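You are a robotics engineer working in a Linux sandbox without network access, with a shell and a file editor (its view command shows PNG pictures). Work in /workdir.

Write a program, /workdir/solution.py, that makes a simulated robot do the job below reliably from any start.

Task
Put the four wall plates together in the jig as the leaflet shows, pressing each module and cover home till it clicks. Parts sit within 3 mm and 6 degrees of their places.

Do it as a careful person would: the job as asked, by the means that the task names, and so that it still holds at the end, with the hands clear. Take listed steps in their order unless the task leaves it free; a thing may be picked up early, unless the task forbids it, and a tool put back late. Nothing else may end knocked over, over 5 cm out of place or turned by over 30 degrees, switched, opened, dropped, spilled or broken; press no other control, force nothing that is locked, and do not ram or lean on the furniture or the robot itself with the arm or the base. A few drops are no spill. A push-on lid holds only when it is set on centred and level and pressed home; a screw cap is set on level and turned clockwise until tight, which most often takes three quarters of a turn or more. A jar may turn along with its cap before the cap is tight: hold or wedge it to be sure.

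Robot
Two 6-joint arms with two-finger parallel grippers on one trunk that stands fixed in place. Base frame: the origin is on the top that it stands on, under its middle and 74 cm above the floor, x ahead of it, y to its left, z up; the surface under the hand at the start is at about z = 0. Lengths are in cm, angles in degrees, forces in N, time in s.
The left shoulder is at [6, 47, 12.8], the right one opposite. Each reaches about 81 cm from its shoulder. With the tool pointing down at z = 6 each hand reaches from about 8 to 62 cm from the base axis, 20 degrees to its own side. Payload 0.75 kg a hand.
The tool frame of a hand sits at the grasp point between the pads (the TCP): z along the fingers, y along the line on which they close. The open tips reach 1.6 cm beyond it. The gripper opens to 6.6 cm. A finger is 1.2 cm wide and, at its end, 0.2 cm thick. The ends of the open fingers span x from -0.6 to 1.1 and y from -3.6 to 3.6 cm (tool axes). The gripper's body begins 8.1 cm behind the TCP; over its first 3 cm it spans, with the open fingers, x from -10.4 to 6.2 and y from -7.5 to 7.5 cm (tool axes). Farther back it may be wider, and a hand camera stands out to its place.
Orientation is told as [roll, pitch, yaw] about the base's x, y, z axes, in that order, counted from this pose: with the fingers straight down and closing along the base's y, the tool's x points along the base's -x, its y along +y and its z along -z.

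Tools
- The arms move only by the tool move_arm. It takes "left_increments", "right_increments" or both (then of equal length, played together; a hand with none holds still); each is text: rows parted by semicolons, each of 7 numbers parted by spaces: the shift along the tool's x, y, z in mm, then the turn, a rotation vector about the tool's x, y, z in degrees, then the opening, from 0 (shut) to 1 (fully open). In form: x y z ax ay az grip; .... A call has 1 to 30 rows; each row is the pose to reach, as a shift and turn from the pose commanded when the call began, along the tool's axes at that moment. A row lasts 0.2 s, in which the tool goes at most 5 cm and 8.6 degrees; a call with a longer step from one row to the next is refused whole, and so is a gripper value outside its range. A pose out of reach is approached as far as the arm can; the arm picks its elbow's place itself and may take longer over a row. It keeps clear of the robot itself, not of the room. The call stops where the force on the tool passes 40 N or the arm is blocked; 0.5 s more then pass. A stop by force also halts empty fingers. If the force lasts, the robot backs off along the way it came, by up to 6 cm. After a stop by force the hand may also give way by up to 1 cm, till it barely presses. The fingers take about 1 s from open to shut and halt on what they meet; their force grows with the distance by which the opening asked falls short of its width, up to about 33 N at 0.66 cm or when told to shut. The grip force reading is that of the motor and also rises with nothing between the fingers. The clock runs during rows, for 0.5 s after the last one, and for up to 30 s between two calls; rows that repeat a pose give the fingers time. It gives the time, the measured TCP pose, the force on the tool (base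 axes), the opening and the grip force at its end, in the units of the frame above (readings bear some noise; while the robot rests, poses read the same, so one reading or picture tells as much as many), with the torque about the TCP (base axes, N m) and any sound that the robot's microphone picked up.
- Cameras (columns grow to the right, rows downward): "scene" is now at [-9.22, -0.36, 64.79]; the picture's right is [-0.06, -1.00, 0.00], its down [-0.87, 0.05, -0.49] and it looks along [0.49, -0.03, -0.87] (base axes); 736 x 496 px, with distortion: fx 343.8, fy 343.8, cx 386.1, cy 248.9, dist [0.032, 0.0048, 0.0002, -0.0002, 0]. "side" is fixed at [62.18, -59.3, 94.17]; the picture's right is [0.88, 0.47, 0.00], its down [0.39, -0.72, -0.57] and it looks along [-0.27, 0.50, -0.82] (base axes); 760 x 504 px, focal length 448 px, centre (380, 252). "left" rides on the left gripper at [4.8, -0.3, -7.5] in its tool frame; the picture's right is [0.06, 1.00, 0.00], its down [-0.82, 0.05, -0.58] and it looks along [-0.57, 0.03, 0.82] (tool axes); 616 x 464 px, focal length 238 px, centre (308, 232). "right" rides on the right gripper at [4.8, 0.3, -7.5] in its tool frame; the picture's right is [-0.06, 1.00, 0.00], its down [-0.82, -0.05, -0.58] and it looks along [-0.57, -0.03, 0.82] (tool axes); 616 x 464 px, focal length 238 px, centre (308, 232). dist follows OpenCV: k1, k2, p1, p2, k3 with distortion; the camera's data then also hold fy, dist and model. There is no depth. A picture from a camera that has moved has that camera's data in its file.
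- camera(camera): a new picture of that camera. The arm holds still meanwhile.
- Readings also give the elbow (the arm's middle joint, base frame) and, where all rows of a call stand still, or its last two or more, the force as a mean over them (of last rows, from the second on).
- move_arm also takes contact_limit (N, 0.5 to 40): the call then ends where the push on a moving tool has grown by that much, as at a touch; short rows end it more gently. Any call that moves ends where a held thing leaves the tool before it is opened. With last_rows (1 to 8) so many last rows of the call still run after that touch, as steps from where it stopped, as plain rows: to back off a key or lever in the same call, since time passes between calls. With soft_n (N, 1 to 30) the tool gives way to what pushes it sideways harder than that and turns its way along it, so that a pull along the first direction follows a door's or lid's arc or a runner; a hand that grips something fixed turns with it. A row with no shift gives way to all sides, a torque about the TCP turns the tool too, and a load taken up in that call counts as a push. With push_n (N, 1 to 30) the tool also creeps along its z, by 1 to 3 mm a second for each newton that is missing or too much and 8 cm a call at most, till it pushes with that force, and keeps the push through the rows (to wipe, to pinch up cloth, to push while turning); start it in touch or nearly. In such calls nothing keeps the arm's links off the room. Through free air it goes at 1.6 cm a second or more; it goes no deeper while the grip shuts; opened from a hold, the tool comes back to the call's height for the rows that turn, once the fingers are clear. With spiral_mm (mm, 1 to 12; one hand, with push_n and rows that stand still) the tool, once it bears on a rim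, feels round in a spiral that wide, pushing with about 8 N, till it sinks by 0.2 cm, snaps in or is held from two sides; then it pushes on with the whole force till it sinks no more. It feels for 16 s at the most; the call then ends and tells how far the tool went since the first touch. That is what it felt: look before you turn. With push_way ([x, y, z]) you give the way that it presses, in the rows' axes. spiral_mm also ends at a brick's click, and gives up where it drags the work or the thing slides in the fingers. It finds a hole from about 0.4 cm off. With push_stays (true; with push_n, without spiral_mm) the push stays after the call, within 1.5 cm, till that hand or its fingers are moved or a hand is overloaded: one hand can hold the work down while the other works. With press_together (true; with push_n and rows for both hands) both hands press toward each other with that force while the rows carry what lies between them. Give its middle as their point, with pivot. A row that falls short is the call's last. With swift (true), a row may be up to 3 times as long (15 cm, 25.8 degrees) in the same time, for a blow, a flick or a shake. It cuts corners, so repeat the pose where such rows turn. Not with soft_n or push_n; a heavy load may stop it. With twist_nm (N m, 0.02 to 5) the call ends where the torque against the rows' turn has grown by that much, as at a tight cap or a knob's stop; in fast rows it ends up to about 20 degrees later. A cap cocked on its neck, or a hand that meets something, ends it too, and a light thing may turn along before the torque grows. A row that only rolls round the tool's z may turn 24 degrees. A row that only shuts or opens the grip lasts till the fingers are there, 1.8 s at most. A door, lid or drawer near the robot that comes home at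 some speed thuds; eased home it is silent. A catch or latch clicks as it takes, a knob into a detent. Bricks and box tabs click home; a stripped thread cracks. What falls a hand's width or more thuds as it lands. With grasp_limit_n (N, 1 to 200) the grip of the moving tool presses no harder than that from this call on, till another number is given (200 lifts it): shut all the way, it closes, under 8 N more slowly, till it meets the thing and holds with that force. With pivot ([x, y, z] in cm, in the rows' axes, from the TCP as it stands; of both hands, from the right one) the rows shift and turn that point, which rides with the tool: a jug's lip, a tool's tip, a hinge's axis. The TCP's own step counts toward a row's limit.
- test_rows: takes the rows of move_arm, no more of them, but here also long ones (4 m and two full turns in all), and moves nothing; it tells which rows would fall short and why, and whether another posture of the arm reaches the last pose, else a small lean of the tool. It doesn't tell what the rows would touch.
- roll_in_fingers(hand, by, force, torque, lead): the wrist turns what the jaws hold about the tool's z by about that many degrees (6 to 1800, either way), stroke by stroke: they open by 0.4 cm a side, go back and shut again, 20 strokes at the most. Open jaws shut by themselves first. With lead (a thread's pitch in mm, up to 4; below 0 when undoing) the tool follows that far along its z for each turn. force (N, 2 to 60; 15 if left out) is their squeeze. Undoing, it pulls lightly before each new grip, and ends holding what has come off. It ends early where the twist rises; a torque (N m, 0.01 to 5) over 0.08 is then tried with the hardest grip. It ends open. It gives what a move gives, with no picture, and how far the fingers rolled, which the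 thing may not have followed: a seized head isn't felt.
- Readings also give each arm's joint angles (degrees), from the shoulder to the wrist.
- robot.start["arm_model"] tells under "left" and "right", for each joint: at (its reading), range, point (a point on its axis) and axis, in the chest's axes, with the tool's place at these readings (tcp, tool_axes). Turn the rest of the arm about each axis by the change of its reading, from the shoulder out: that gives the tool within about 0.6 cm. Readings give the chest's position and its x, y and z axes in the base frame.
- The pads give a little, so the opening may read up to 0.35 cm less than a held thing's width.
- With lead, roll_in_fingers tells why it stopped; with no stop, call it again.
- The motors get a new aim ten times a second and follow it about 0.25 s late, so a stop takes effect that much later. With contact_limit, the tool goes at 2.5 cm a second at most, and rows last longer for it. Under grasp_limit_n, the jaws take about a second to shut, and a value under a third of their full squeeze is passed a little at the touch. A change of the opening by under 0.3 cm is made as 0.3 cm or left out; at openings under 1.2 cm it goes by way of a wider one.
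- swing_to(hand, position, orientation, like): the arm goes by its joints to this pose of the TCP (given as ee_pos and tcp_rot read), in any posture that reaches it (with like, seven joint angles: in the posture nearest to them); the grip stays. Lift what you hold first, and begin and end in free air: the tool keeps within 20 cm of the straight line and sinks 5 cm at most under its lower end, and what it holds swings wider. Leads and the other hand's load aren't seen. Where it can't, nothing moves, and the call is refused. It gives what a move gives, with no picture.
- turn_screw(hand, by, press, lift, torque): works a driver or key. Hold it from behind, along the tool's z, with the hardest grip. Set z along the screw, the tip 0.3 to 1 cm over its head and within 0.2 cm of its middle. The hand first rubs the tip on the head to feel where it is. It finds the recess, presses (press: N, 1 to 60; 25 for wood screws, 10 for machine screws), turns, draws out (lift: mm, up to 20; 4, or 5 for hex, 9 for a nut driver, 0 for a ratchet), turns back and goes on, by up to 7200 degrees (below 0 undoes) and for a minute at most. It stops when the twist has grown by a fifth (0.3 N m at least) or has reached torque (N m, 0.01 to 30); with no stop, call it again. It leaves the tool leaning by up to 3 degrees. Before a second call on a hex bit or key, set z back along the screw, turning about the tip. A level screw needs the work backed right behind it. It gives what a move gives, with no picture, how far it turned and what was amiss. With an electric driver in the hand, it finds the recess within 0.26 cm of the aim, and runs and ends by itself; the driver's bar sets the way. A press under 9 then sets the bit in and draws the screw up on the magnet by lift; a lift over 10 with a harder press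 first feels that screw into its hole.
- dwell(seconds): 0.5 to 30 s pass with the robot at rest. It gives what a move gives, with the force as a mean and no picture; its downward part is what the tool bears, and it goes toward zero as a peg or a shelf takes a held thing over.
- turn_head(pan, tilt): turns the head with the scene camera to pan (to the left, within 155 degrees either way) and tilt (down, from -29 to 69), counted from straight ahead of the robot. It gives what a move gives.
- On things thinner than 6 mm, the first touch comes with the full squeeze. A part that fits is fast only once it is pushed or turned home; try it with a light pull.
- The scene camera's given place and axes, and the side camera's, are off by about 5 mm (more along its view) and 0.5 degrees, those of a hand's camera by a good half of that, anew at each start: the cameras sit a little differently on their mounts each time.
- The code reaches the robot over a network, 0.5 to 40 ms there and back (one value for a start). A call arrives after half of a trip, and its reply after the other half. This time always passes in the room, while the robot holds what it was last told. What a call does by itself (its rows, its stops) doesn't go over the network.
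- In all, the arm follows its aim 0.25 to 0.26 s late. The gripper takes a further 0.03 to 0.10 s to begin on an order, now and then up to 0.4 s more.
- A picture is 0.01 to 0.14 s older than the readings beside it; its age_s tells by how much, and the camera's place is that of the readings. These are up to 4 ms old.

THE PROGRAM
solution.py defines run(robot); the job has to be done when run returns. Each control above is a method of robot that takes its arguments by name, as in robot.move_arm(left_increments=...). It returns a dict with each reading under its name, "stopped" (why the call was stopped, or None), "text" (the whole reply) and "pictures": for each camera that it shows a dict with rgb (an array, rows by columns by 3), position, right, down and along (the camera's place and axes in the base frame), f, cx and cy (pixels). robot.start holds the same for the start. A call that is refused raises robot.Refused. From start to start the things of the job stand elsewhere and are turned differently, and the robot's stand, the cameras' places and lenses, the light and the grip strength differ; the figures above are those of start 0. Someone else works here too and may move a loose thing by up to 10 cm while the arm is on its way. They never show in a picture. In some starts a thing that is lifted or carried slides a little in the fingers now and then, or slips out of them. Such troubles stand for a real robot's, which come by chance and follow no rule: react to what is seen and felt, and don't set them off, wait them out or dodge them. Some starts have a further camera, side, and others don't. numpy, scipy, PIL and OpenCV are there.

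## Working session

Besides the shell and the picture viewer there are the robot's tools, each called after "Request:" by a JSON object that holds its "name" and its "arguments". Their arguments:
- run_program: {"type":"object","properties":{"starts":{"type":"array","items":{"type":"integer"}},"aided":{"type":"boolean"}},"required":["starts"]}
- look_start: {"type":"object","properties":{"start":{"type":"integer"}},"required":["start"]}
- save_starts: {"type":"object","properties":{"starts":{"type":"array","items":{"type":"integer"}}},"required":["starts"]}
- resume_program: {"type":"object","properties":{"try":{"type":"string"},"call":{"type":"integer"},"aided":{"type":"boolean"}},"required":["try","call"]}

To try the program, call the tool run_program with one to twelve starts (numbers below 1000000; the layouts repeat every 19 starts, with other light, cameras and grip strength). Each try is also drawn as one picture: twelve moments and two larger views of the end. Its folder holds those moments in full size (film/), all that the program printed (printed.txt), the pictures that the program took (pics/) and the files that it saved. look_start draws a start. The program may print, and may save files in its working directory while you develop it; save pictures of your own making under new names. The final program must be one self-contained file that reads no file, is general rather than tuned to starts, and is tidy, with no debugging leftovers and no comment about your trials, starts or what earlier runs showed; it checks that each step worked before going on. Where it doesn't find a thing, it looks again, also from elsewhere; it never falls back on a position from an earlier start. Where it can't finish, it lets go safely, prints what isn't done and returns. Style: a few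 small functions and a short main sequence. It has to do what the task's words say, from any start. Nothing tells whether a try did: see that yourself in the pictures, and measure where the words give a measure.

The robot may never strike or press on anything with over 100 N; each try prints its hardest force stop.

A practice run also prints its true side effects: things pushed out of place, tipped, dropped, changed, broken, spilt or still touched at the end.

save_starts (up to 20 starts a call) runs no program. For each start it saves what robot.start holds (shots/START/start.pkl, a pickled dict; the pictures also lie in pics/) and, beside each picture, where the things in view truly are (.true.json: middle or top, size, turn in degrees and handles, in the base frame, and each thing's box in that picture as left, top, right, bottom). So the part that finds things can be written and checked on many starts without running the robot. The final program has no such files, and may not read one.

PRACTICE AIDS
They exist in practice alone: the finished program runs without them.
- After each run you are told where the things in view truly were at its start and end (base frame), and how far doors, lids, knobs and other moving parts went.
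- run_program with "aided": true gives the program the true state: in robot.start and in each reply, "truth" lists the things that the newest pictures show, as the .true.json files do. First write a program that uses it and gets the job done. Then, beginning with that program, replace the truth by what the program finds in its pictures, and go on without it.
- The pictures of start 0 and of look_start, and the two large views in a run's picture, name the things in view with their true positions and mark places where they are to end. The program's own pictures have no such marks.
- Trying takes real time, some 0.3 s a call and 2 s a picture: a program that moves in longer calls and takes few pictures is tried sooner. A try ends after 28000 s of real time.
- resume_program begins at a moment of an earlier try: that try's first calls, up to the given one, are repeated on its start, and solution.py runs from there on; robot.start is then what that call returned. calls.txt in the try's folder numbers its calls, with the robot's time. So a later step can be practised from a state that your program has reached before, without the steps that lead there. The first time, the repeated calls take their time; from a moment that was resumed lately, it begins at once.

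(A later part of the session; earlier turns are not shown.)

```bash
cd /workdir && cat src/c_view.py src/d_hand.py
```

```text
# ---------------------------------------------------------------- pictures

def sample(image, pixels):
    found = cv2.remap(image, pixels.astype(np.float32), None, cv2.INTER_LINEAR, borderMode=cv2.BORDER_REPLICATE)
    return found.reshape(*pixels.shape[:2], -1)


class View:
    """A picture without distortion, the camera's pose, and which pixels are free of the robot."""

    def __init__(self, picture, T, near=False, hue=None):
        self.picture, self.T, self.near, self.hue, self.f = picture, T, near, hue, picture['f']
        self.centre = np.array([picture['cx'], picture['cy']]) - .5
        rgb = np.asarray(picture['rgb'])
        if 'dist' in picture:
            lens = lambda fy: np.array([[self.f, 0, self.centre[0]], [0, fy, self.centre[1]], [0, 0, 1]])
            rgb = cv2.undistort(rgb, lens(picture.get('fy', self.f)), np.array(picture['dist'], float), None, lens(self.f))
        self.rgb = rgb
        self.image = cv2.GaussianBlur(rgb.astype(np.float32), (0, 0), .7)
        self.free = np.pad(np.ones(np.array(rgb.shape[:2]) - 8, np.uint8), 4)
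        self.ridges = {}

    def pixels(self, points):
        seen = apply(inv(self.T), points)
        return self.f * seen[..., :2] / np.maximum(seen[..., 2:], .5) + self.centre

    def ground(self, pixels, z):
        """Where the rays through these pixels meet a level plane."""
        rays = np.concatenate([pixels - self.centre, np.full(pixels.shape[:-1] + (1,), self.f)], -1) @ self.T[:3, :3].T
        return self.T[:3, 3] + rays * (z - self.T[2, 3]) / np.minimum(rays[..., 2:], -1e-3)

    def index(self, pixels):
        rows, columns = self.free.shape
        return np.clip(pixels[..., 1] + .5, 0, rows - 1).astype(np.int32) * columns + \
            np.clip(pixels[..., 0] + .5, 0, columns - 1).astype(np.int32)

    def shows(self, points):
        return self.free.ravel()[self.index(self.pixels(points))] > 0

    def silhouette(self, bodies, grow=0):
        """The pixels that convex bodies, given by their corners, cover."""
        mask = np.zeros_like(self.free)
        for corners in bodies:
            cv2.fillConvexPoly(mask, cv2.convexHull(np.round(self.pixels(corners)).astype(np.int32)), 1)
        return cv2.dilate(mask, np.ones((2 * grow + 1,) * 2, np.uint8)) > 0

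    @cached_property
    def logs(self):
        """Each pixel's brightness and two hue measures, as logarithms."""
        return np.log(self.image + 8) @ np.array([[1 / 3, 1, 0], [1 / 3, -1, 1], [1 / 3, 0, -1]], np.float32)

    def table_masks(self):
        """Of every eighth pixel: those that show the table beside the jig, the whole table, and anything but the robot."""
        rows, columns = self.free.shape
        x, y, _ = self.ground(np.stack(np.meshgrid(np.arange(4, columns, 8), np.arange(4, rows, 8))).T, 0).T
        free = self.free[4::8, 4::8] > 0
        table = free & (abs(x - 28) < 24) & (abs(y) < 60)
        return table & ((abs(x - 29) > 11) | (abs(y) > 24)), table, free

    def wood_hue(self):
        return np.median(self.logs[4::8, 4::8][next(m for m in self.table_masks() if m.sum() > 150)], 0)[1:]

    @cached_property
    def colours(self):
        """The logarithms relative to those of the table's wood near by."""
        coarse, masks, hue = self.logs[4::8, 4::8], self.table_masks(), self.wood_hue() if self.hue is None else self.hue
        woody = (norm(coarse[..., 1:] - hue) < .07) & (coarse[..., 0] > np.percentile(coarse[..., 0], 90) - .9)
        wood = np.float32([np.median(coarse[next((m & woody for m in masks if (m & woody).sum() > 150), masks[2]), 0]), *hue])
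        weight = (woody & masks[1] & (coarse[..., 0] > wood[0] - .45)).astype(np.float32)
        blur = lambda a: cv2.GaussianBlur(a, (0, 0), 5)
        local = wood + blur((coarse - wood) * weight[..., None]) / (blur(weight)[..., None] + .01)
        return self.logs - cv2.resize(local, self.free.shape[::-1])

    @cached_property
    def paint_maps(self):
        """For each paint, lit and on a side, from 1 where a pixel has that paint to -1 where it has not."""
        colours = self.colours.reshape(-1, 3)

        def density(mean, spread):
            distance = np.square(colours - np.float32(mean)) @ np.float32(1 / np.square(spread))
            return np.float32(1 / np.prod(spread)) / np.square(np.square(1 + distance / 6))

        other, maps = sum(density(*wood) for wood in WOODS) / 2 + 12, []
        for top, side in COLOURS.values():
            spread = .025 + .15 * abs(np.array(top[1:]) - [-.07, -.14])
            glare = density(.6 * np.array(top) + .4 * np.array(COLOURS['white'][0]), [.13, *.7 * spread])
            lit, dim = density(top, [.13, *spread]) + .25 * glare, density(side, [.25, *1.6 * spread])
            if self.near:       # the hand throws its shadow, into which the wood may shine
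                maps += [lit + dim + sum(density(np.add(top, shade), [.22, *1.3 * spread]) for shade in ((-.35, 0, 0), (-.4, .05, .09)))] * 2
            else:
                maps += [lit, dim + .15 * lit]
        return np.array([(m - other) / (m + other) * self.free.ravel() for m in maps])

    def explain(self, shape, T):
        """Takes the pixels that this thing accounts for out of the search for others."""
        covered = self.silhouette(apply(T, shape.corners).reshape(-1, 8, 3), 1).ravel()
        maps = self.paint_maps[:, covered]
        own = maps[[2 * p + k for p in set(shape.paint) for k in (0, 1)]].max(0)
        at = np.flatnonzero(covered)[own > np.maximum(-.5, maps.max(0) - .5)]
        self.paint_maps[:, at] = np.minimum(self.paint_maps[:, at], -.3)

    def ridge_maps(self, width):
        """For eight directions, how near each pixel is to an edge that faces that way."""
        if width not in self.ridges:
            light = self.image.mean(2, keepdims=True) + 40
            gx, gy = (cv2.Sobel(self.image, -1, *order) / 8 / light for order in ((1, 0), (0, 1)))
            xx, xy, yy = (gx * gx).sum(2), (gx * gy).sum(2), (gy * gy).sum(2)
            maps = [np.maximum((xx - yy) * np.cos(t) + 2 * xy * np.sin(t), 0) / (xx + yy + .025 ** 2)
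                    for t in np.arange(8, dtype=np.float32) * np.float32(np.pi / 4)]
            kernel = np.ones((width, width), np.uint8)
            self.ridges[width] = np.array([cv2.GaussianBlur(cv2.dilate(m * m * self.free, kernel), (0, 0), width / 2.5)
                                           for m in maps]).reshape(8, -1)
        return self.ridges[width]

    def edges_of(self, shape, T, cover=()):
        """The shape's edge points that face the camera, with their pixels and normals in the picture."""
        count = None if self.near else shape.coarse
        points, along = apply(T, shape.edge[:count]), shape.along[:count] @ T[:3, :3].T
        keep = self.unhidden(points, [(shape, T), *cover])
        points, pixels = points[keep], self.pixels(points[keep])
        run = self.pixels(points + .05 * along[keep]) - pixels
        return points, pixels, run[:, ::-1] * [1, -1] / (norm(run)[:, None] + 1e-9)

    def unhidden(self, points, things):
        keep = apply(inv(self.T), points)[:, 2] > 1
        for shape, T in things:
            keep &= ~crosses(apply(inv(T), points), (inv(T) @ self.T)[:3, 3], shape.boxes)
        return keep

    def skin_of(self, shape, T, cover=()):
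        """The shape's face points in sight, with their paints and the solid angles that they fill."""
        points = apply(T, shape.skin)
        to_eye = self.T[:3, 3] - points
        normals = shape.normal @ T[:3, :3].T
        area = shape.area * (normals * to_eye).sum(1) / norm(to_eye) ** 3
        keep = area > 0
        keep[keep] = self.unhidden(points[keep], [(shape, T), *cover])
        return points[keep], (2 * shape.paint + (normals[:, 2] < .85))[keep], area[keep]

    def nearest_edges(self, pixels, normals, reach):
        """Distance along each normal to the likeliest edge, and how far that edge can be trusted."""
        steps = np.arange(-reach - 1, reach + 1.01, .5)
        line = pixels[:, None] + steps[:, None] * normals[:, None]
        profile = sum(sample(self.image, line + k * normals[:, None, ::-1] * [1, -1]) for k in (-1.5, 0, 1.5)) / 3
        slope = norm(profile[:, 2:] - profile[:, :-2]) / (profile.mean((1, 2))[:, None] + 40)
        before, at, after, steps = slope[:, :-2], slope[:, 1:-1], slope[:, 2:], steps[2:-2]
        merit = (at >= before) * (at > after) * np.minimum(at, .15) * np.exp(-(steps / reach) ** 2)
        best = np.arange(len(pixels)), merit.argmax(1)
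        a, b, c = before[best], at[best], after[best]
        offset = steps[best[1]] + np.clip(.25 * (a - c) / np.minimum(a - 2 * b + c, -1e-9), -.5, .5)
        return offset, np.clip((b - .015) / .04, 0, 1) * (merit[best] > 0)


def refine(view, shape, T, slack, reaches=(4, 3, 2, 2), cover=(), axes=np.eye(3), pivot=None):
    """Fits the shape's edges to the picture, within the slack (three shifts, three turns) along the axes.
    Returns the pose and the share of the edges in sight that were met."""
    middle = shape.middle if pivot is None else apply(inv(T), pivot)
    start, pivot, x, met = T, frame(apply(T, middle), axes), np.zeros(6), 0.
    prior = np.diag(1 / np.square(slack))
    for reach in reaches:
        points, pixels, normals = view.edges_of(shape, T, cover)
        keep = view.shows(points)
        if keep.sum() < 12:
            return T, 0.
        points, pixels, normals = points[keep], pixels[keep], normals[keep]
        offset, trust = view.nearest_edges(pixels, normals, reach)
        pull = np.c_[normals * view.f, -(normals * (pixels - view.centre)).sum(1)] / apply(inv(view.T), points)[:, 2:]
        pull = pull @ view.T[:3, :3].T
        J = np.c_[pull @ axes, np.radians(np.cross(points - apply(T, middle), pull)) @ axes]
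        step = np.zeros(6)
        for _ in range(5):
            weight = trust / (1 + (4 * (offset - J @ step) / reach) ** 2) * min(1, 60 / len(points)) * (2 / reach) ** 2
            step = np.linalg.solve(J.T @ (J * weight[:, None]) + prior, J.T @ (weight * offset) - prior @ x)
        x += step
        T = pivot @ pose(*x) @ inv(pivot) @ start
        met = np.mean(trust / (1 + (offset - J @ step) ** 4))
    return T, met


def search(view, shape, poses, shifts, count, width=3, cover=(), doubt=lambda T: 0):
    """Tries each pose with each shift against the picture's edges and colours. Returns the best few."""
    ridges, to_camera, found = view.ridge_maps(width), inv(view.T), []
    moves = (shifts @ view.T[:3, :3]).astype(np.float32)[:, None]

    def look_up(points):
        seen = apply(to_camera, points).astype(np.float32) + moves
        return view.index(seen[..., :2] * (np.float32(view.f) / np.maximum(seen[..., 2:], .5)) + view.centre.astype(np.float32))

    for T in poses:
        points, _, normals = (a[::2] for a in view.edges_of(shape, T, cover))
        at = look_up(points)
        facing = np.round(heading(normals.T) / 22.5).astype(int) % 8
        score = ridges[facing, at].sum(1) / (view.free.ravel()[at].sum(1) + .15 * len(points) + 1)
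        if len(shape.skin):
            points, paint, area = view.skin_of(shape, T, cover)
            score = score + view.paint_maps[paint, look_up(points)] @ area / (area.sum() + 1e-9)
        best = pose(*shifts[score.argmax()]) @ T
        found.append((score.max() - doubt(best), best))
    return [T for _, T in sorted(found, key=lambda f: -f[0])[:count]]


def best_fit(view, shape, guesses, slack, reaches=(4, 3, 2, 2), cover=(), axes=np.eye(3), doubt=lambda T: 0):
    """Refines each guess. Returns the best pose, counting the doubt about each, and its grade:
    up to 1 for the edges that it meets, and up to 1 for the colours that it accounts for."""
    poses, grades = zip(*(refine(view, shape, T, slack, reaches, cover, axes) for T in guesses))
    if len(shape.skin):
        skins = [view.skin_of(shape, T, cover) for T in poses]
        matches = [view.paint_maps[paint, view.index(view.pixels(points))] @ area for points, paint, area in skins]
        areas = np.array([area.sum() for _, _, area in skins]) + 1e-9
        best = np.argmax(grades + matches / areas.max() - [doubt(T) for T in poses])
        return poses[best], grades[best] + matches[best] / areas[best]
    return poses[np.argmax(grades)], max(grades)


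# ---------------------------------------------------------------- the hands

FINGER = np.array([[.8, 0, 1.6], [-.11, 0, 1.6], [.8, .14, 1.6], [-2.21, .61, -3.89], [1.5, 1.79, -1.93],
                   [-2.9, .8, -5.7], [2.3, 1.2, -5.2], [2.3, 2.9, -5.2], [-2.9, 2.9, -5.7]])
TIP = np.array([.35, 0, 1.6])


def fingers(width):
    return [(FINGER + [0, width / 2, 0]) * [1, side, 1] for side in (1, -1)]


def nominal_mount(hand):
    along = np.array([-.574, .0347 * SIDE[hand], .8181])
    down = np.cross(along, [.0605 * SIDE[hand], .9982, 0])
    along, down = along / norm(along), down / norm(down)
    return frame([4.72, -.3 * SIDE[hand], -7.38], np.array([np.cross(down, along), down, along]).T)


def find_mount(picture, hand, width):
    """The camera's true place on the hand, from where it sees the fingers."""
    view = View(picture, nominal_mount(hand))
    view.image = np.minimum(view.image, .6 * np.median(view.image))
    lines = [[f[a], f[b]] for f in fingers(width) for a, b in ((0, 1), (1, 3), (2, 4))]
    shape = Shape('fingers', [(None, [box(.01, .01, -.01, .01)])], lines, .12)
    tries = [pose(*view.T[:3, 2] * d) for d in np.arange(-1.05, 1.1, .15)]
    guesses = search(view, shape, tries, grid(.8, .04, view.T[:3, :2].T), 3)
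    T, met = max((refine(view, shape, T, [.2] * 6, pivot=view.T[:3, 3]) for T in guesses), key=lambda f: f[1])
    return inv(T) @ view.T, met


class Setback(Exception):
    """A step did not go as it should."""


TROUBLES = Setback, ValueError, IndexError, cv2.error       # the latter come of pictures that make no sense


class Arm:
    """One arm: knows how its readings err, and moves so as to make up for the joints' sag and friction."""
    USUAL_OFFSETS, OFFSET_SPREAD = np.array([0, -.3, .6, 0, 0, 0]), np.array([1.3, .6, .5, 3.2, 1.4, 2.4])
    FLEX = np.array([0, .02, -.15, .3, .3, 0])

    def __init__(self, cell, hand):
        self.cell, self.hand = cell, hand
        self.offsets, self.mount, self.hue = self.USUAL_OFFSETS, nominal_mount(hand), None
        self.command, self.adrift, self.grip = self.read, False, 1.
        self.held, self.grasp = None, None
        self.home = pose(26, 48 * SIDE[hand], 32) @ DOWN

    @property
    def read(self):
        turn = Rotation.from_euler('xyz', self.cell.reading[self.hand + '_tcp_rot'], degrees=True).as_matrix()
        return frame(self.cell.reading[self.hand + '_ee_pos'], turn) @ DOWN

    @property
    def width(self):
        return self.cell.reading[self.hand + '_width']

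    @property
    def joints(self):
        return inverse(self.hand, self.read)

    @property
    def tool(self):
        """Where the tool truly is."""
        return forward(self.hand, self.joints + self.bias(self.joints))

    def miss(self, T):
        """The way from the fingertips to where they would be at this pose."""
        return apply(T, TIP) - apply(self.tool, TIP)

    def bias(self, q):
        return self.offsets + self.FLEX * weight_torques(self.hand, q)

    def joints_for(self, T):
        q = inverse(self.hand, T)
        return q - self.bias(q)

    def aim(self, q, way, push=0):
        """The command that brings the joints to rest at these readings, moving this way (-1 to 1) and pushing so."""
        load = weight_torques(self.hand, q, push)
        sag = np.array([0, .12, -.16, 0, 0, 0]) + np.array([0, .152, .217, .8, 1, 0]) * load
        return forward(self.hand, q - sag + way * np.array([.23, .2 + .08 * abs(load[1]), .51, .18, .14, .38]))

    def rows(self, poses):
        steps = [unpose(inv(self.command) @ T) * [10, 10, 10, 1, 1, 1] for T in poses]
        return {self.hand + '_increments': ';'.join(' '.join(f'{v:.3f}' for v in [*s, self.grip]) for s in steps)}

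    def send(self, poses, **options):
        """Plays commanded poses, putting in more where a step would be too long. Returns why it stopped, if it did."""
        fine, last = [], self.command
        for T in poses:
            step = unpose(inv(last) @ T)
            count = int(max(norm(step[:3]) / 4.7, norm(step[3:]) / 8.2)) + 1
            fine += [last @ pose(*step * (i + 1) / count) for i in range(count)]
            last = T
        for chunk in np.array_split(fine, (len(fine) + 19) // 20):
            reply = self.cell.call('move_arm', **self.rows(chunk), **options)
            self.command = self.read if reply['stopped'] else chunk[-1]
            self.adrift |= bool(reply['stopped']) or 'out of reach' in reply['text']
            if reply['stopped']:
                return reply['stopped']

    def follow(self, poses, push=0):
        """Goes through true poses, first taking up the joints' slack."""
        path = [self.joints] + [self.joints_for(T) for T in poses]
        way = np.clip((path[:4][-1] - path[0]) / .1, -1, 1)
        aims = [self.aim(path[0], way)] * (push == 0)
        for before, q in zip(path, path[1:]):
            way = np.clip(way + (q - before) / .1, -1, 1)
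            aims.append(self.aim(q, way, push))
        return self.send(aims + aims[-1:])

    def slide(self, T, step=1.5):
        """Goes straight to a true pose, by so many cm a row."""
        start = self.tool
        way = unpose(inv(start) @ T)
        count = int(max(norm(way[:3]) / step, norm(way[3:]) / (4 * step))) + 1
        return self.follow([start @ pose(*way * (i + 1) / count) for i in range(count)])

    def servo(self, T, within, tries=4):
        """Goes to a true pose and corrects until the fingertips are this near to their place."""
        for _ in range(tries):
            if norm(self.miss(T) * [1, 1, .5]) < within and norm(gap(self.tool, T)[3:]) < 1.2:
                return
            if self.slide(T):
                raise Setback('the hand was stopped')

    def swing(self, T):
        """Goes to a true pose by an absolute order, which also makes the commanded pose known again."""
        q = self.joints_for(T)
        T = self.aim(q, np.clip((q - self.joints) / .1, -1, 1))
        like = np.insert(q * ([-1, 1, 1, -1, 1, -1] if self.hand == 'left' else 1), 2, 0)
        turn = Rotation.from_matrix((T @ DOWN)[:3, :3]).as_euler('xyz', degrees=True)
        reply = self.cell.call('swing_to', hand=self.hand, position=T[:3, 3].tolist(), orientation=turn.tolist(), like=like.tolist())
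        self.command, self.adrift = (self.read, True) if reply['stopped'] else (T, False)

    def route(self, T, terrain):
        """Poses on a straight way to a true pose that keep off the robot itself and rise over all that lies between."""
        start, ends = self.tool, inverse(self.hand, np.array([self.tool, T]))
        count = int(max(norm(T[:3, 3] - start[:3, 3]) / 4, norm((ends[1] - ends[0]) * [0, 1, 1, 1, 1, 1]) / 7,
                        norm(gap(start, T)[3:]) / 7)) + 2
        poses = np.array([forward(self.hand, q) for q in np.linspace(*ends, count)])
        poses[:, :3, 3] = np.linspace(start[:3, 3], T[:3, 3], count)
        leeway = 2 * np.minimum(np.arange(count), np.arange(count)[::-1])
        middles = (wrist_of(self.hand, poses) + HAND / 2 * poses[:, :3, 2])[:, :2]
        poses[:, :2, 3] += (np.clip(22 - norm(middles), 0, leeway) / norm(middles))[:, None] * middles
        x, y, _ = wrist_of(self.hand, poses).T
        poses[:, 0, 3] += np.clip(-SIDE[self.hand] * y / np.tan(np.radians(WAIST_LIMIT - 4)) - x, 0, leeway)
        points = [finger_points(self.width), HAND_POINTS] + ([apply(inv(self.grasp), self.held.shape.skin)] if self.held else [])
        lack = np.maximum(0, 1.8 - terrain.above(spread(poses, np.concatenate(points)), 1.6))
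        poses[:, 2, 3] += [max(lack[k] - 1.5 * max(0, abs(k - i) - 1) for k in range(count)) for i in range(count)]
        return [*poses, T]

    def travel(self, T):
        if self.follow(self.route(T, self.cell.terrain())):
            raise Setback('the arm was stopped on its way')
        if self.adrift or norm(self.miss(T)) > .45:
            self.swing(T)

    def meets_itself(self, poses):
        """Asks the robot whether its own body is in the way of these true poses."""
        poses = [forward(self.hand, self.joints_for(T)) for T in poses[::-1 - len(poses) // 30][::-1]]
        return 'body' in self.cell.call('test_rows', **self.rows(poses))['text']

    def set_width(self, width, **options):
        self.grip = float(np.clip(width / 6.6, 0, 1))
        return self.send([self.command] * 2, **options)

    def look(self):
        picture, tool = self.cell.picture(self.hand), self.tool
        view = View(picture, tool @ self.mount, True, self.hue)
        view.free[view.silhouette([apply(tool, f) for f in fingers(self.width)], 3)] = 0
        return view
```

```bash
cd /workdir && cat src/e_find.py src/f_plan.py
```

```text
# ---------------------------------------------------------------- finding the parts

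# The ways in which each kind can rest, the usual ones first.
RESTS = {'module': [pose(), pose(ry=85), pose(ry=180), pose(rx=84)],
         'frame': [pose(), pose(ry=180), pose(rx=75)], 'cover': [pose(), pose(ry=180), pose(rx=90)]}
USUAL = {'module': 2, 'frame': 1, 'cover': 1}
LEANS = [pose()] + [pose(rz=way) @ pose(rx=angle) @ pose(rz=-way) for angle in (12, 25) for way in range(0, 360, 45)]
WANTED = [name for plate in PLATES for name in (plate[0], *plate[1], plate[2])]


class Part:
    def __init__(self, name, T, grade=0.):
        self.name, self.shape, self.T, self.grade = name, SHAPES[name], T, grade
        self.surveyed = False

    @property
    def middle(self):
        return apply(self.T, self.shape.middle)

    @property
    def bottom(self):
        return apply(self.T, self.shape.corners)[:, 2].min()

    @property
    def top(self):
        return apply(self.T, self.shape.corners)[:, 2].max()


def resting(shape, rest, x, y, z, yaw):
    """The pose with the shape's middle over (x, y) and its lowest corner at z."""
    turn = pose(rz=yaw) @ rest
    middle = apply(turn, shape.middle)
    return pose(x - middle[0], y - middle[1], z - apply(turn, shape.corners)[:, 2].min()) @ turn


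def all_poses(view, shape, pixel, levels, rests, step=15):
    """The shape's resting poses that put its middle at this pixel."""
    poses = []
    for level, rest in product(levels, rests):
        height = apply(resting(shape, rest, 0, 0, level, 0), shape.middle)[2]
        x, y, _ = view.ground(pixel, height)
        poses += [resting(shape, rest, x, y, level, yaw) for yaw in range(0, 180 if abs(rest[2, 2]) > .9 else 360, step)]
    return poses


def levels_under(view, pixel, jig, kind):
    """Heights on which a thing seen at this pixel may rest."""
    x, y, _ = apply(inv(jig), view.ground(pixel, 3))
    if abs(x) < 7 and abs(y) < 17:
        return [JIG_TOP, JIG_TOP + .8, JIG_TOP + 1.8]
    return [0, 1.2] if kind != 'module' and -8 < x < 26 and -50 < y < -19 else [0]


def peaks(view, paints, size, count, region):
    """Pixels round which these paints and sharp edges gather most, over a patch of this size."""
    rows = [2 * PAINTS.index(p) for p in paints]
    radius = size * view.f / norm(view.T[:3, 3] - view.ground(view.centre, 0))
    paint, edges = (cv2.GaussianBlur(np.maximum(m.max(0), 0).reshape(region.shape) * region, (0, 0), radius / 2)
                    for m in (view.paint_maps[rows], view.ridge_maps(3)))
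    amount, found = paint * np.minimum(1, edges * radius / 3), []
    while len(found) < count and amount.max() > .05:
        found.append(np.array(np.unravel_index(amount.argmax(), amount.shape)[::-1], float))
        cv2.circle(amount, tuple(found[-1].astype(int)), int(1.1 * radius), 0, -1)
    return found


def fit_at(view, name, pixel, jig, rests, cover):
    """The best pose of a part round this pixel of a picture of the whole table."""
    shape = SHAPES[name]
    poses = all_poses(view, shape, pixel, levels_under(view, pixel, jig, shape.kind), rests, 15 if shape.kind == 'module' else 10)
    guesses = search(view, shape, poses, grid(1.8, .25) if shape.kind == 'module' else grid(4.5, .3), 3, 1, cover)
    tilt = 5 if shape.kind == 'cover' else .5
    return Part(name, *best_fit(view, shape, guesses, (.3, .3, .02, tilt, tilt, 6), (2, 2, 2), cover))


def settle(part, view, terrain):
    """Slides a part that was seen from afar along its line of sight until it rests on what is under it."""
    ray = view.T[:3, 3] - part.middle
    for rise in np.arange(-1.5, 3, .1):
        T = pose(*ray * rise / ray[2]) @ part.T
        heights = terrain.above(apply(T, part.shape.skin)[:, None], 0)
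        if apply(T, part.shape.skin)[:, 2].min() > -.05 and np.mean(heights < -.15) < .02:
            part.T = T
            return


def overlap(a, b):
    return np.mean(depth_in(apply(inv(b.T) @ a.T, a.shape.skin), b.shape.bounds[None]) > 0)


def open_table(cell, view):
    """The pixels that show the table between the robot's feet and the leaflets."""
    rows, columns = view.free.shape
    spots = view.ground(np.stack(np.meshgrid(np.arange(columns), np.arange(rows)), -1), 1.5)[..., :2]
    region = (spots[..., 0] > 2) & (spots[..., 0] < cell.jig[0, 3] + 22.5)
    for foot in (shoulder('left')[:2], shoulder('right')[:2], (-2, 0)):
        region &= norm(spots - foot) > 9
    for *outward, offset in cell.table:
        region &= spots @ outward + offset < 0
    return region


def find_parts(cell, view, names, thorough=False):
    """Looks over the whole picture for these parts, besides those that are known already."""
    region = open_table(cell, view)
    cover, names, found = cell.fixtures(), list(names), []
    others = cell.loose + [part for part in cell.seated.values() if part.shape.kind != 'frame']
    for part in cell.known:
        view.explain(part.shape, part.T)

    def accept(candidates):
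        for part in sorted(candidates, key=lambda p: cell.distrust(p) - p.grade):
            part.grade = best_fit(view, part.shape, [part.T], [.01] * 6, (2,), cover)[1] - cell.distrust(part)
            if part.name in names and part.grade > (1.3 if view.near else .75) and all(overlap(part, p) < .25 for p in others + found):
                names.remove(part.name)
                found.append(part)
                view.explain(part.shape, part.T)
                if part.shape.kind == 'cover' or part.bottom > 2:
                    settle(part, view, Terrain(cell.jig, cell.seated.values()))

    def candidates(name, paints, size, count):
        kind = SHAPES[name].kind
        return [fit_at(view, name, pixel, cell.jig, RESTS[kind][:None if thorough else USUAL[kind]], cover)
                for pixel in peaks(view, paints, size, count, region)]

    for name in [n for n in names if SHAPES[n].kind != 'module']:
        accept(candidates(name, [name], 5, 5 if name in ('grey', 'white') else 1 + thorough))
    for name, paints in (('bell', ['red']), ('dimmer', ['yellow']), ('switch', ['white']), ('socket', ['black', 'body'])):
        if name in names:
            accept(candidates(name, paints, 2, names.count(name) + 4))
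    return found


def mask_robot(view, tools):
    """Marks the pixels of the robot's feet, trunk and arms."""
    block = lambda *a: np.array(list(product(*np.array(box(*a)).T)))
    bodies = [block(21, 21, 0, 6, 3.5, 47 * side) for side in (1, -1)] + [block(19, 13, 0, 6, -3)]
    for T in tools:
        bodies += [apply(T, block(5, 8, -8, 2)), apply(T, block(18, 15, -22, -8, -2))]
    view.free[view.silhouette(bodies, 1)] = 0


def mask_floor(view):
    """Marks the pixels beyond the table's wood. Returns the pixels of its outline."""
    wood = (norm(view.colours[..., 1:] - [.02, .04]) < .08) & (view.colours[..., 0] > -.8)
    _, labels, sizes, _ = cv2.connectedComponentsWithStats(cv2.erode(wood.astype(np.uint8), np.ones((5, 5))))
    table = cv2.convexHull(cv2.findNonZero((labels == 1 + sizes[1:, 4].argmax()).astype(np.uint8)))
    view.free &= cv2.dilate(cv2.fillConvexPoly(np.zeros_like(view.free), table, 1), np.ones((3, 3)))
    return table[:, 0]


def find_jig(view):
    bench = SHAPES['bench']
    guesses = search(view, bench, [pose(30, rz=yaw) for yaw in range(-12, 13, 2)], grid(15, .25), 3, 1)
    return best_fit(view, bench, guesses, (1, 1, .001, .01, .01, 3), (3, 2, 2))


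def goal_of(jig, name, pocket, row=0):
    """Where a part belongs; pockets count from the left."""
    shift = {'frame': (0, 0, 0), 'module': slot_of(row), 'cover': (0, 0, 1.3)}[SHAPES[name].kind]
    return jig @ pose(0, (1.5 - pocket) * POCKET_PITCH, JIG_TOP - FLANGE) @ pose(*shift)


def steps():
    """Name, pocket and row of each part in the leaflet's order: frames, modules row by row, covers."""
    return [(plate[0], i, 0) for i, plate in enumerate(PLATES)] + \
        [(plate[1][row], i, row) for row in range(3) for i, plate in enumerate(PLATES)] + \
        [(plate[2], i, 0) for i, plate in enumerate(PLATES)]


# ---------------------------------------------------------------- planning a pick and a place

HANDLING = 7        # the cost of setting a part down and taking it again
BRUSHING = 18       # the cost of touching a loose neighbour


def finger_points(width):
    rises = np.array([0, .4, .8, 1.2, 1.7, 2.3, 3, 3.8, 5, 6.5])
    points = [[x, width / 2 + y, 1.6 - r] for r in rises for x, y in (
        (-.12 - .38 * r, .2 + .42 * r), (.35 - .1 * r, .2 + .47 * r), (.81 + .2 * r, .2 + .47 * r), (.35, .1 + .1 * r))]
    return np.r_[points, np.array(points) * [1, -1, 1]]


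HAND_POINTS = np.array([*product((3.5, 6.4), (-2, 0, 2), (-7.2, -9, -11)), *product((-11, -8, -5), (-2.2, 0, 2.2), (-8.6, -12.5)),
                        *product((-3, 0, 3), (-7.5, -5.5, -3.5, 3.5, 5.5, 7.5), (-8.1, -12)), *product((-4, 4), (-3.5, 3.5), (-16, -21))])


def spread(poses, points):
    """The points in each of many poses."""
    return points @ poses[..., :3, :3].swapaxes(-1, -2) + poses[..., None, :3, 3]


class Terrain:
    """The heights of the bench, the leaflets and some parts, on a grid."""
    CELL, CORNER, SIZE = .2, np.array([-10, -80]), np.array([400, 800])

    def __init__(self, jig, parts):
        x, y = ((np.arange(n) + .5) * self.CELL + c - j for n, c, j in zip(self.SIZE, self.CORNER, jig[:2, 3]))
        self.heights = (np.clip(.3 + 1.7 * (x - 23.7), 0, 24)[:, None] * (abs(y) < 44)).astype(np.float32)
        for shape, T in [(SHAPES['bench'], jig)] + [(p.shape, p.T) for p in parts]:
            cloud = apply(T, shape.cloud)
            np.maximum.at(self.heights, self.cells(cloud), cloud[:, 2])
        self.grown = {0: self.heights}

    def cells(self, points):
        at = np.clip(((points[..., :2] - self.CORNER) / self.CELL).astype(int), 0, self.SIZE - 1)
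        return at[..., 0], at[..., 1]

    def above(self, points, margin):
        """How far the lowest of each set of points is above all that lies within the margin."""
        reach = round(margin / self.CELL)
        if reach not in self.grown:
            self.grown[reach] = cv2.dilate(self.heights, cv2.getStructuringElement(cv2.MORPH_ELLIPSE, (2 * reach + 1,) * 2))
        return (points[..., 2] - self.grown[reach][self.cells(points)]).min(-1)

    def tightness(self, tools, width):
        """A cost for how near the hand comes to things; infinite where it would touch them."""
        tips = spread(tools, finger_points(width))
        clear = [self.above(tips, margin) > 0 for margin in (.8, .4, .2, 0)]
        body = self.above(spread(tools, HAND_POINTS), 1)
        return np.select(clear, (0, .5, 1.5, 3), np.inf) + np.where(body > .5, .6 * np.maximum(0, 2 - body), np.inf)


class Hold:
    """A way to grip a kind of part: the frame's y is the line between the fingers, its origin the grip's middle."""

    def __init__(self, T, width, depths, cost, final=False):
        self.T, self.width, self.depths, self.cost, self.final = T, width, depths, cost, final


def holds_of(shape):
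    if shape.kind == 'module':
        face, height = (MODULE_BODY + MODULE_TOP) / 2, shape.bounds[1, 2]
        return [Hold(pose(z=face), 4.18, (.3, -.35), 0, True), Hold(pose(z=height / 2, rx=90), height, (.4, -.35), 2),
                Hold(pose(z=face, rz=90), 2.18, (.4,), 2)]
    z, width, depths, end, wall = (1.6, 5.2, (.3,), 4.9, 1.59) if shape.kind == 'frame' else (.6, 6, (.35, -.1), 5.5, 2)
    return [Hold(pose(x, 0, z), width, depths, .5 * abs(x), x == 0) for x in (0, -1.5, 1.5, -3, 3, -4.2, 4.2)] + \
        [Hold(pose(way * (end - wall / 2), 0, z, rz=90), wall, depths[:1], 4) for way in (1, -1)]


class Pick:
    def __init__(self, arm, hold, tool, opening, cost, T):
        self.arm, self.hold, self.tool, self.opening, self.cost = arm, hold, tool, opening, cost
        self.grasp = inv(T) @ tool
        self.final = hold.final and self.grasp[2, 2] < -.995


def picks_of(part, arms, fixed, terrain):
    """All the ways in which either hand can take the part."""
    picks = []
    for hold in holds_of(part.shape):
        middle = part.T @ hold.T
        if abs(middle[2, 1]) > .35:
            continue
        down = np.array([0, 0, -1]) + middle[2, 1] * middle[:3, 1]
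        down /= norm(down)
        own = -part.T[:3, 2]
        down = own if hold.final and own @ down > .94 else down
        ways = list(product((1, -1), hold.depths, range(-50, 51, 10)))
        tools = np.array([frame(middle[:3, 3] + depth * down, np.c_[np.cross(way * middle[:3, 1], down), way * middle[:3, 1], down])
                          @ pose(ry=pitch) @ pose(*-TIP) for way, depth, pitch in ways])
        base = np.array([hold.cost + 1.5 * (depth < 0) + abs(pitch) / 60 + 3 * (abs(pitch) > 40) for _, depth, pitch in ways])
        openings = np.minimum(6.6, hold.width + np.array([1.2, .6]))
        room = np.array([np.minimum(terrain.tightness(tools, w), BRUSHING + fixed.tightness(tools, w)) + i for i, w in enumerate(openings)])
        for arm in arms:
            costs = base + room.min(0) + strain(arm, tools)
            picks += [Pick(arm, hold, tools[i], openings[room[:, i].argmin()], costs[i], part.T) for i in np.flatnonzero(costs < np.inf)]
    return picks


def seat_tool(goal, grasp):
    """The tool's pose that puts the part at its goal, either way round, with the camera on the robot's side."""
    return min((goal @ turn @ grasp for turn in (np.eye(4), HALF_TURN)), key=lambda T: T[0, 0])


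def final_grasp(shape):
    hold = holds_of(shape)[0]
    return hold.T @ DOWN @ pose(z=hold.depths[0]) @ pose(*-TIP)


class Planner:
    """Chooses how to take a part and, unless it can go straight into the jig, where to set it down on the way."""

    def __init__(self, cell, part):
        self.jig, self.arms, self.shape, self.goal = cell.jig, list(cell.arms.values()), part.shape, cell.goal_for(part.name)
        self.fixed, self.terrain = Terrain(cell.jig, cell.seated.values()), cell.terrain(but=part)
        seat = seat_tool(self.goal, final_grasp(part.shape))
        self.seaters = [arm for arm in self.arms if strain(arm, seat, .5) < np.inf] or self.arms
        self.sites = {}
        leans = ((8, 1), (15, 3)) if part.shape.kind == 'module' else ((30, 10), (50, 14))
        self.leans = [(0, 0)] + [(sign * angle, cost) for angle, cost in leans for sign in (1, -1)]

    def spots(self):
        """Rows of x, y, z and yaw on the table, and on the jig between its pockets."""
        jig = self.jig
        table = product(np.arange(13, jig[0, 3] + 21, 2.5), np.arange(-40, 41, 2.5) + jig[1, 3], [0], range(0, 360, 15))
        offsets = (-4, 0, 4) if self.shape.kind == 'module' else (0,)
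        on_jig = [(*apply(jig, np.array([x, k * POCKET_PITCH, JIG_TOP])), yaw + 90 * (self.shape.kind == 'module'))
                  for x, k, yaw in product(offsets, (-1, 0, 1), (0, 180))]
        return np.array([*table, *on_jig])

    def free_sites(self, rest):
        """Frames on the table in which the part could rest so, and what each costs."""
        if rest not in self.sites:
            x, y, z, yaw = self.spots().T
            sites = np.tile(np.eye(4), (len(x), 1, 1))
            sites[:, :3, :3], sites[:, :3, 3] = Rotation.from_euler('z', yaw[:, None], degrees=True).as_matrix(), np.c_[x, y, z]
            home = resting(self.shape, RESTS[self.shape.kind][rest], 0, 0, 0, 0)
            skin = spread(sites @ home, self.shape.skin[::4])
            clear = [self.terrain.above(skin, margin) > -.1 for margin in (2.4, 1.2, .4)]
            cost = np.select(clear, (0, .7, 2), np.inf) + norm(sites[:, :2, 3] - self.goal[:2, 3]) / 40 + .5 * (z > 0)
            self.sites[rest] = sites[cost < np.inf], cost[cost < np.inf], home
        return self.sites[rest]

    @cached_property
    def ready_sites(self):
        """Sites from which the part, face up, can be taken straight into the jig."""
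        sites, cost, home = self.free_sites(0)
        tools = [sites @ home @ turn @ final_grasp(self.shape) for turn in (np.eye(4), HALF_TURN)]
        reach = np.min([strain(arm, T, 1) for arm in self.seaters for T in tools], 0)
        sites, cost, tool = sites[reach < np.inf], (cost + reach)[reach < np.inf], tools[0][reach < np.inf]
        cost = cost + self.terrain.tightness(tool, min(6.6, holds_of(self.shape)[0].width + 1.2))
        return sites[cost < np.inf], cost[cost < np.inf], home

    def places(self, pick, sites, costs, home, leans, count):
        """The cheapest few of cost, tool pose and outcome for setting the held part down at one of the sites."""
        found, axis = [], home[:3, :3] @ pick.grasp[:3, 1]
        if abs(axis[2]) > .2 or not len(sites):
            return found
        for lean, extra in leans:
            held = resting(self.shape, pose(0, 0, 0, *lean * axis) @ home, 0, 0, 0, 0)
            tools = sites @ held @ pick.grasp
            if tools[0, 2, 2] > -.05:
                continue
            cost = pick.cost + costs + extra + strain(pick.arm, tools, 1)
            best = np.argsort(cost)[:min(600, np.sum(cost < np.inf))]
            cost = cost[best] + self.terrain.tightness(tools[best], min(6.6, pick.hold.width + 1.2))
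            found += [(cost[i], tools[best[i]], sites[best[i]] @ home) for i in np.argsort(cost)[:count] if cost[i] < np.inf]
        return sorted(found, key=lambda f: f[0])[:count]

    def ready_places(self, pick, count=1):
        """Places that leave the part ready; it may be let go leaning, so that it falls upright."""
        return self.places(pick, *self.ready_sites, self.leans, count)

    def place_for(self, arm, wanted):
        """Tool pose and outcome for a part that is held so: as wanted if that still works, else the best there is."""
        pick = Pick(arm, Hold(None, arm.width, (), 0), arm.grasp, arm.width, 0, np.eye(4))
        options = []
        if wanted is not None:
            rest = int(abs(wanted[2, 2]) < .7)
            home = self.free_sites(rest)[2]
            options = self.places(pick, (wanted @ inv(home))[None], 0, home, self.leans, 1)
        options = options or self.ready_places(pick)
        for rest in range(len(RESTS[self.shape.kind])):
            options = options or self.places(pick, *self.free_sites(rest), self.leans, 1)
        if not options:
            raise Setback('there is no place to set the part down')
        return options[0][1:]

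    def short_plans(self, part, most, bias=lambda pick: 0):
        """Plans of cost, pick, tool pose and outcome that seat the part, or make it ready, in one go."""
        picks = picks_of(part, self.arms, self.fixed, self.terrain)
        for pick in picks:
            pick.cost += bias(pick)
        picks = sorted((p for p in picks if p.cost < np.inf), key=lambda p: p.cost)
        plans = [(p.cost + strain(p.arm, seat_tool(self.goal, p.grasp)), p, None, None) for p in picks if p.final and p.arm in self.seaters]
        for pick in picks[:most]:
            if not plans or min(p[0] for p in plans) > pick.cost + HANDLING:
                plans += [(cost + HANDLING, pick, *rest) for cost, *rest in self.ready_places(pick)]
        return sorted((p for p in plans if p[0] < np.inf), key=lambda p: p[0]), picks

    def plans(self, part, bias):
        """All plans, the best first; where the short ones are poor, also those that set the part down twice."""
        plans, picks = self.short_plans(part, 40, bias)
        if plans and plans[0][0] < 2.2 * HANDLING:
            return plans
        steps = []
        for pick, rest in product(picks[:1] + picks[2:30:5], range(USUAL[self.shape.kind])):
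            leans = ((0, 0),) if rest else ((0, 0), (8, 1), (-8, 1))
            options = self.places(pick, *self.free_sites(rest), leans, 200)
            turns = {}
            for option in options:
                turns.setdefault(round(heading(option[2][:3, 1]) / 60), option)
            steps += [(cost, pick, tool, outcome) for cost, tool, outcome in turns.values()]
        for cost, pick, tool, outcome in sorted(steps, key=lambda s: s[0])[:16]:
            then = self.short_plans(Part(part.name, outcome), 16)[0]
            if then:
                plans.append((cost + HANDLING + then[0][0], pick, tool, outcome))
        return sorted(plans, key=lambda p: p[0])
```

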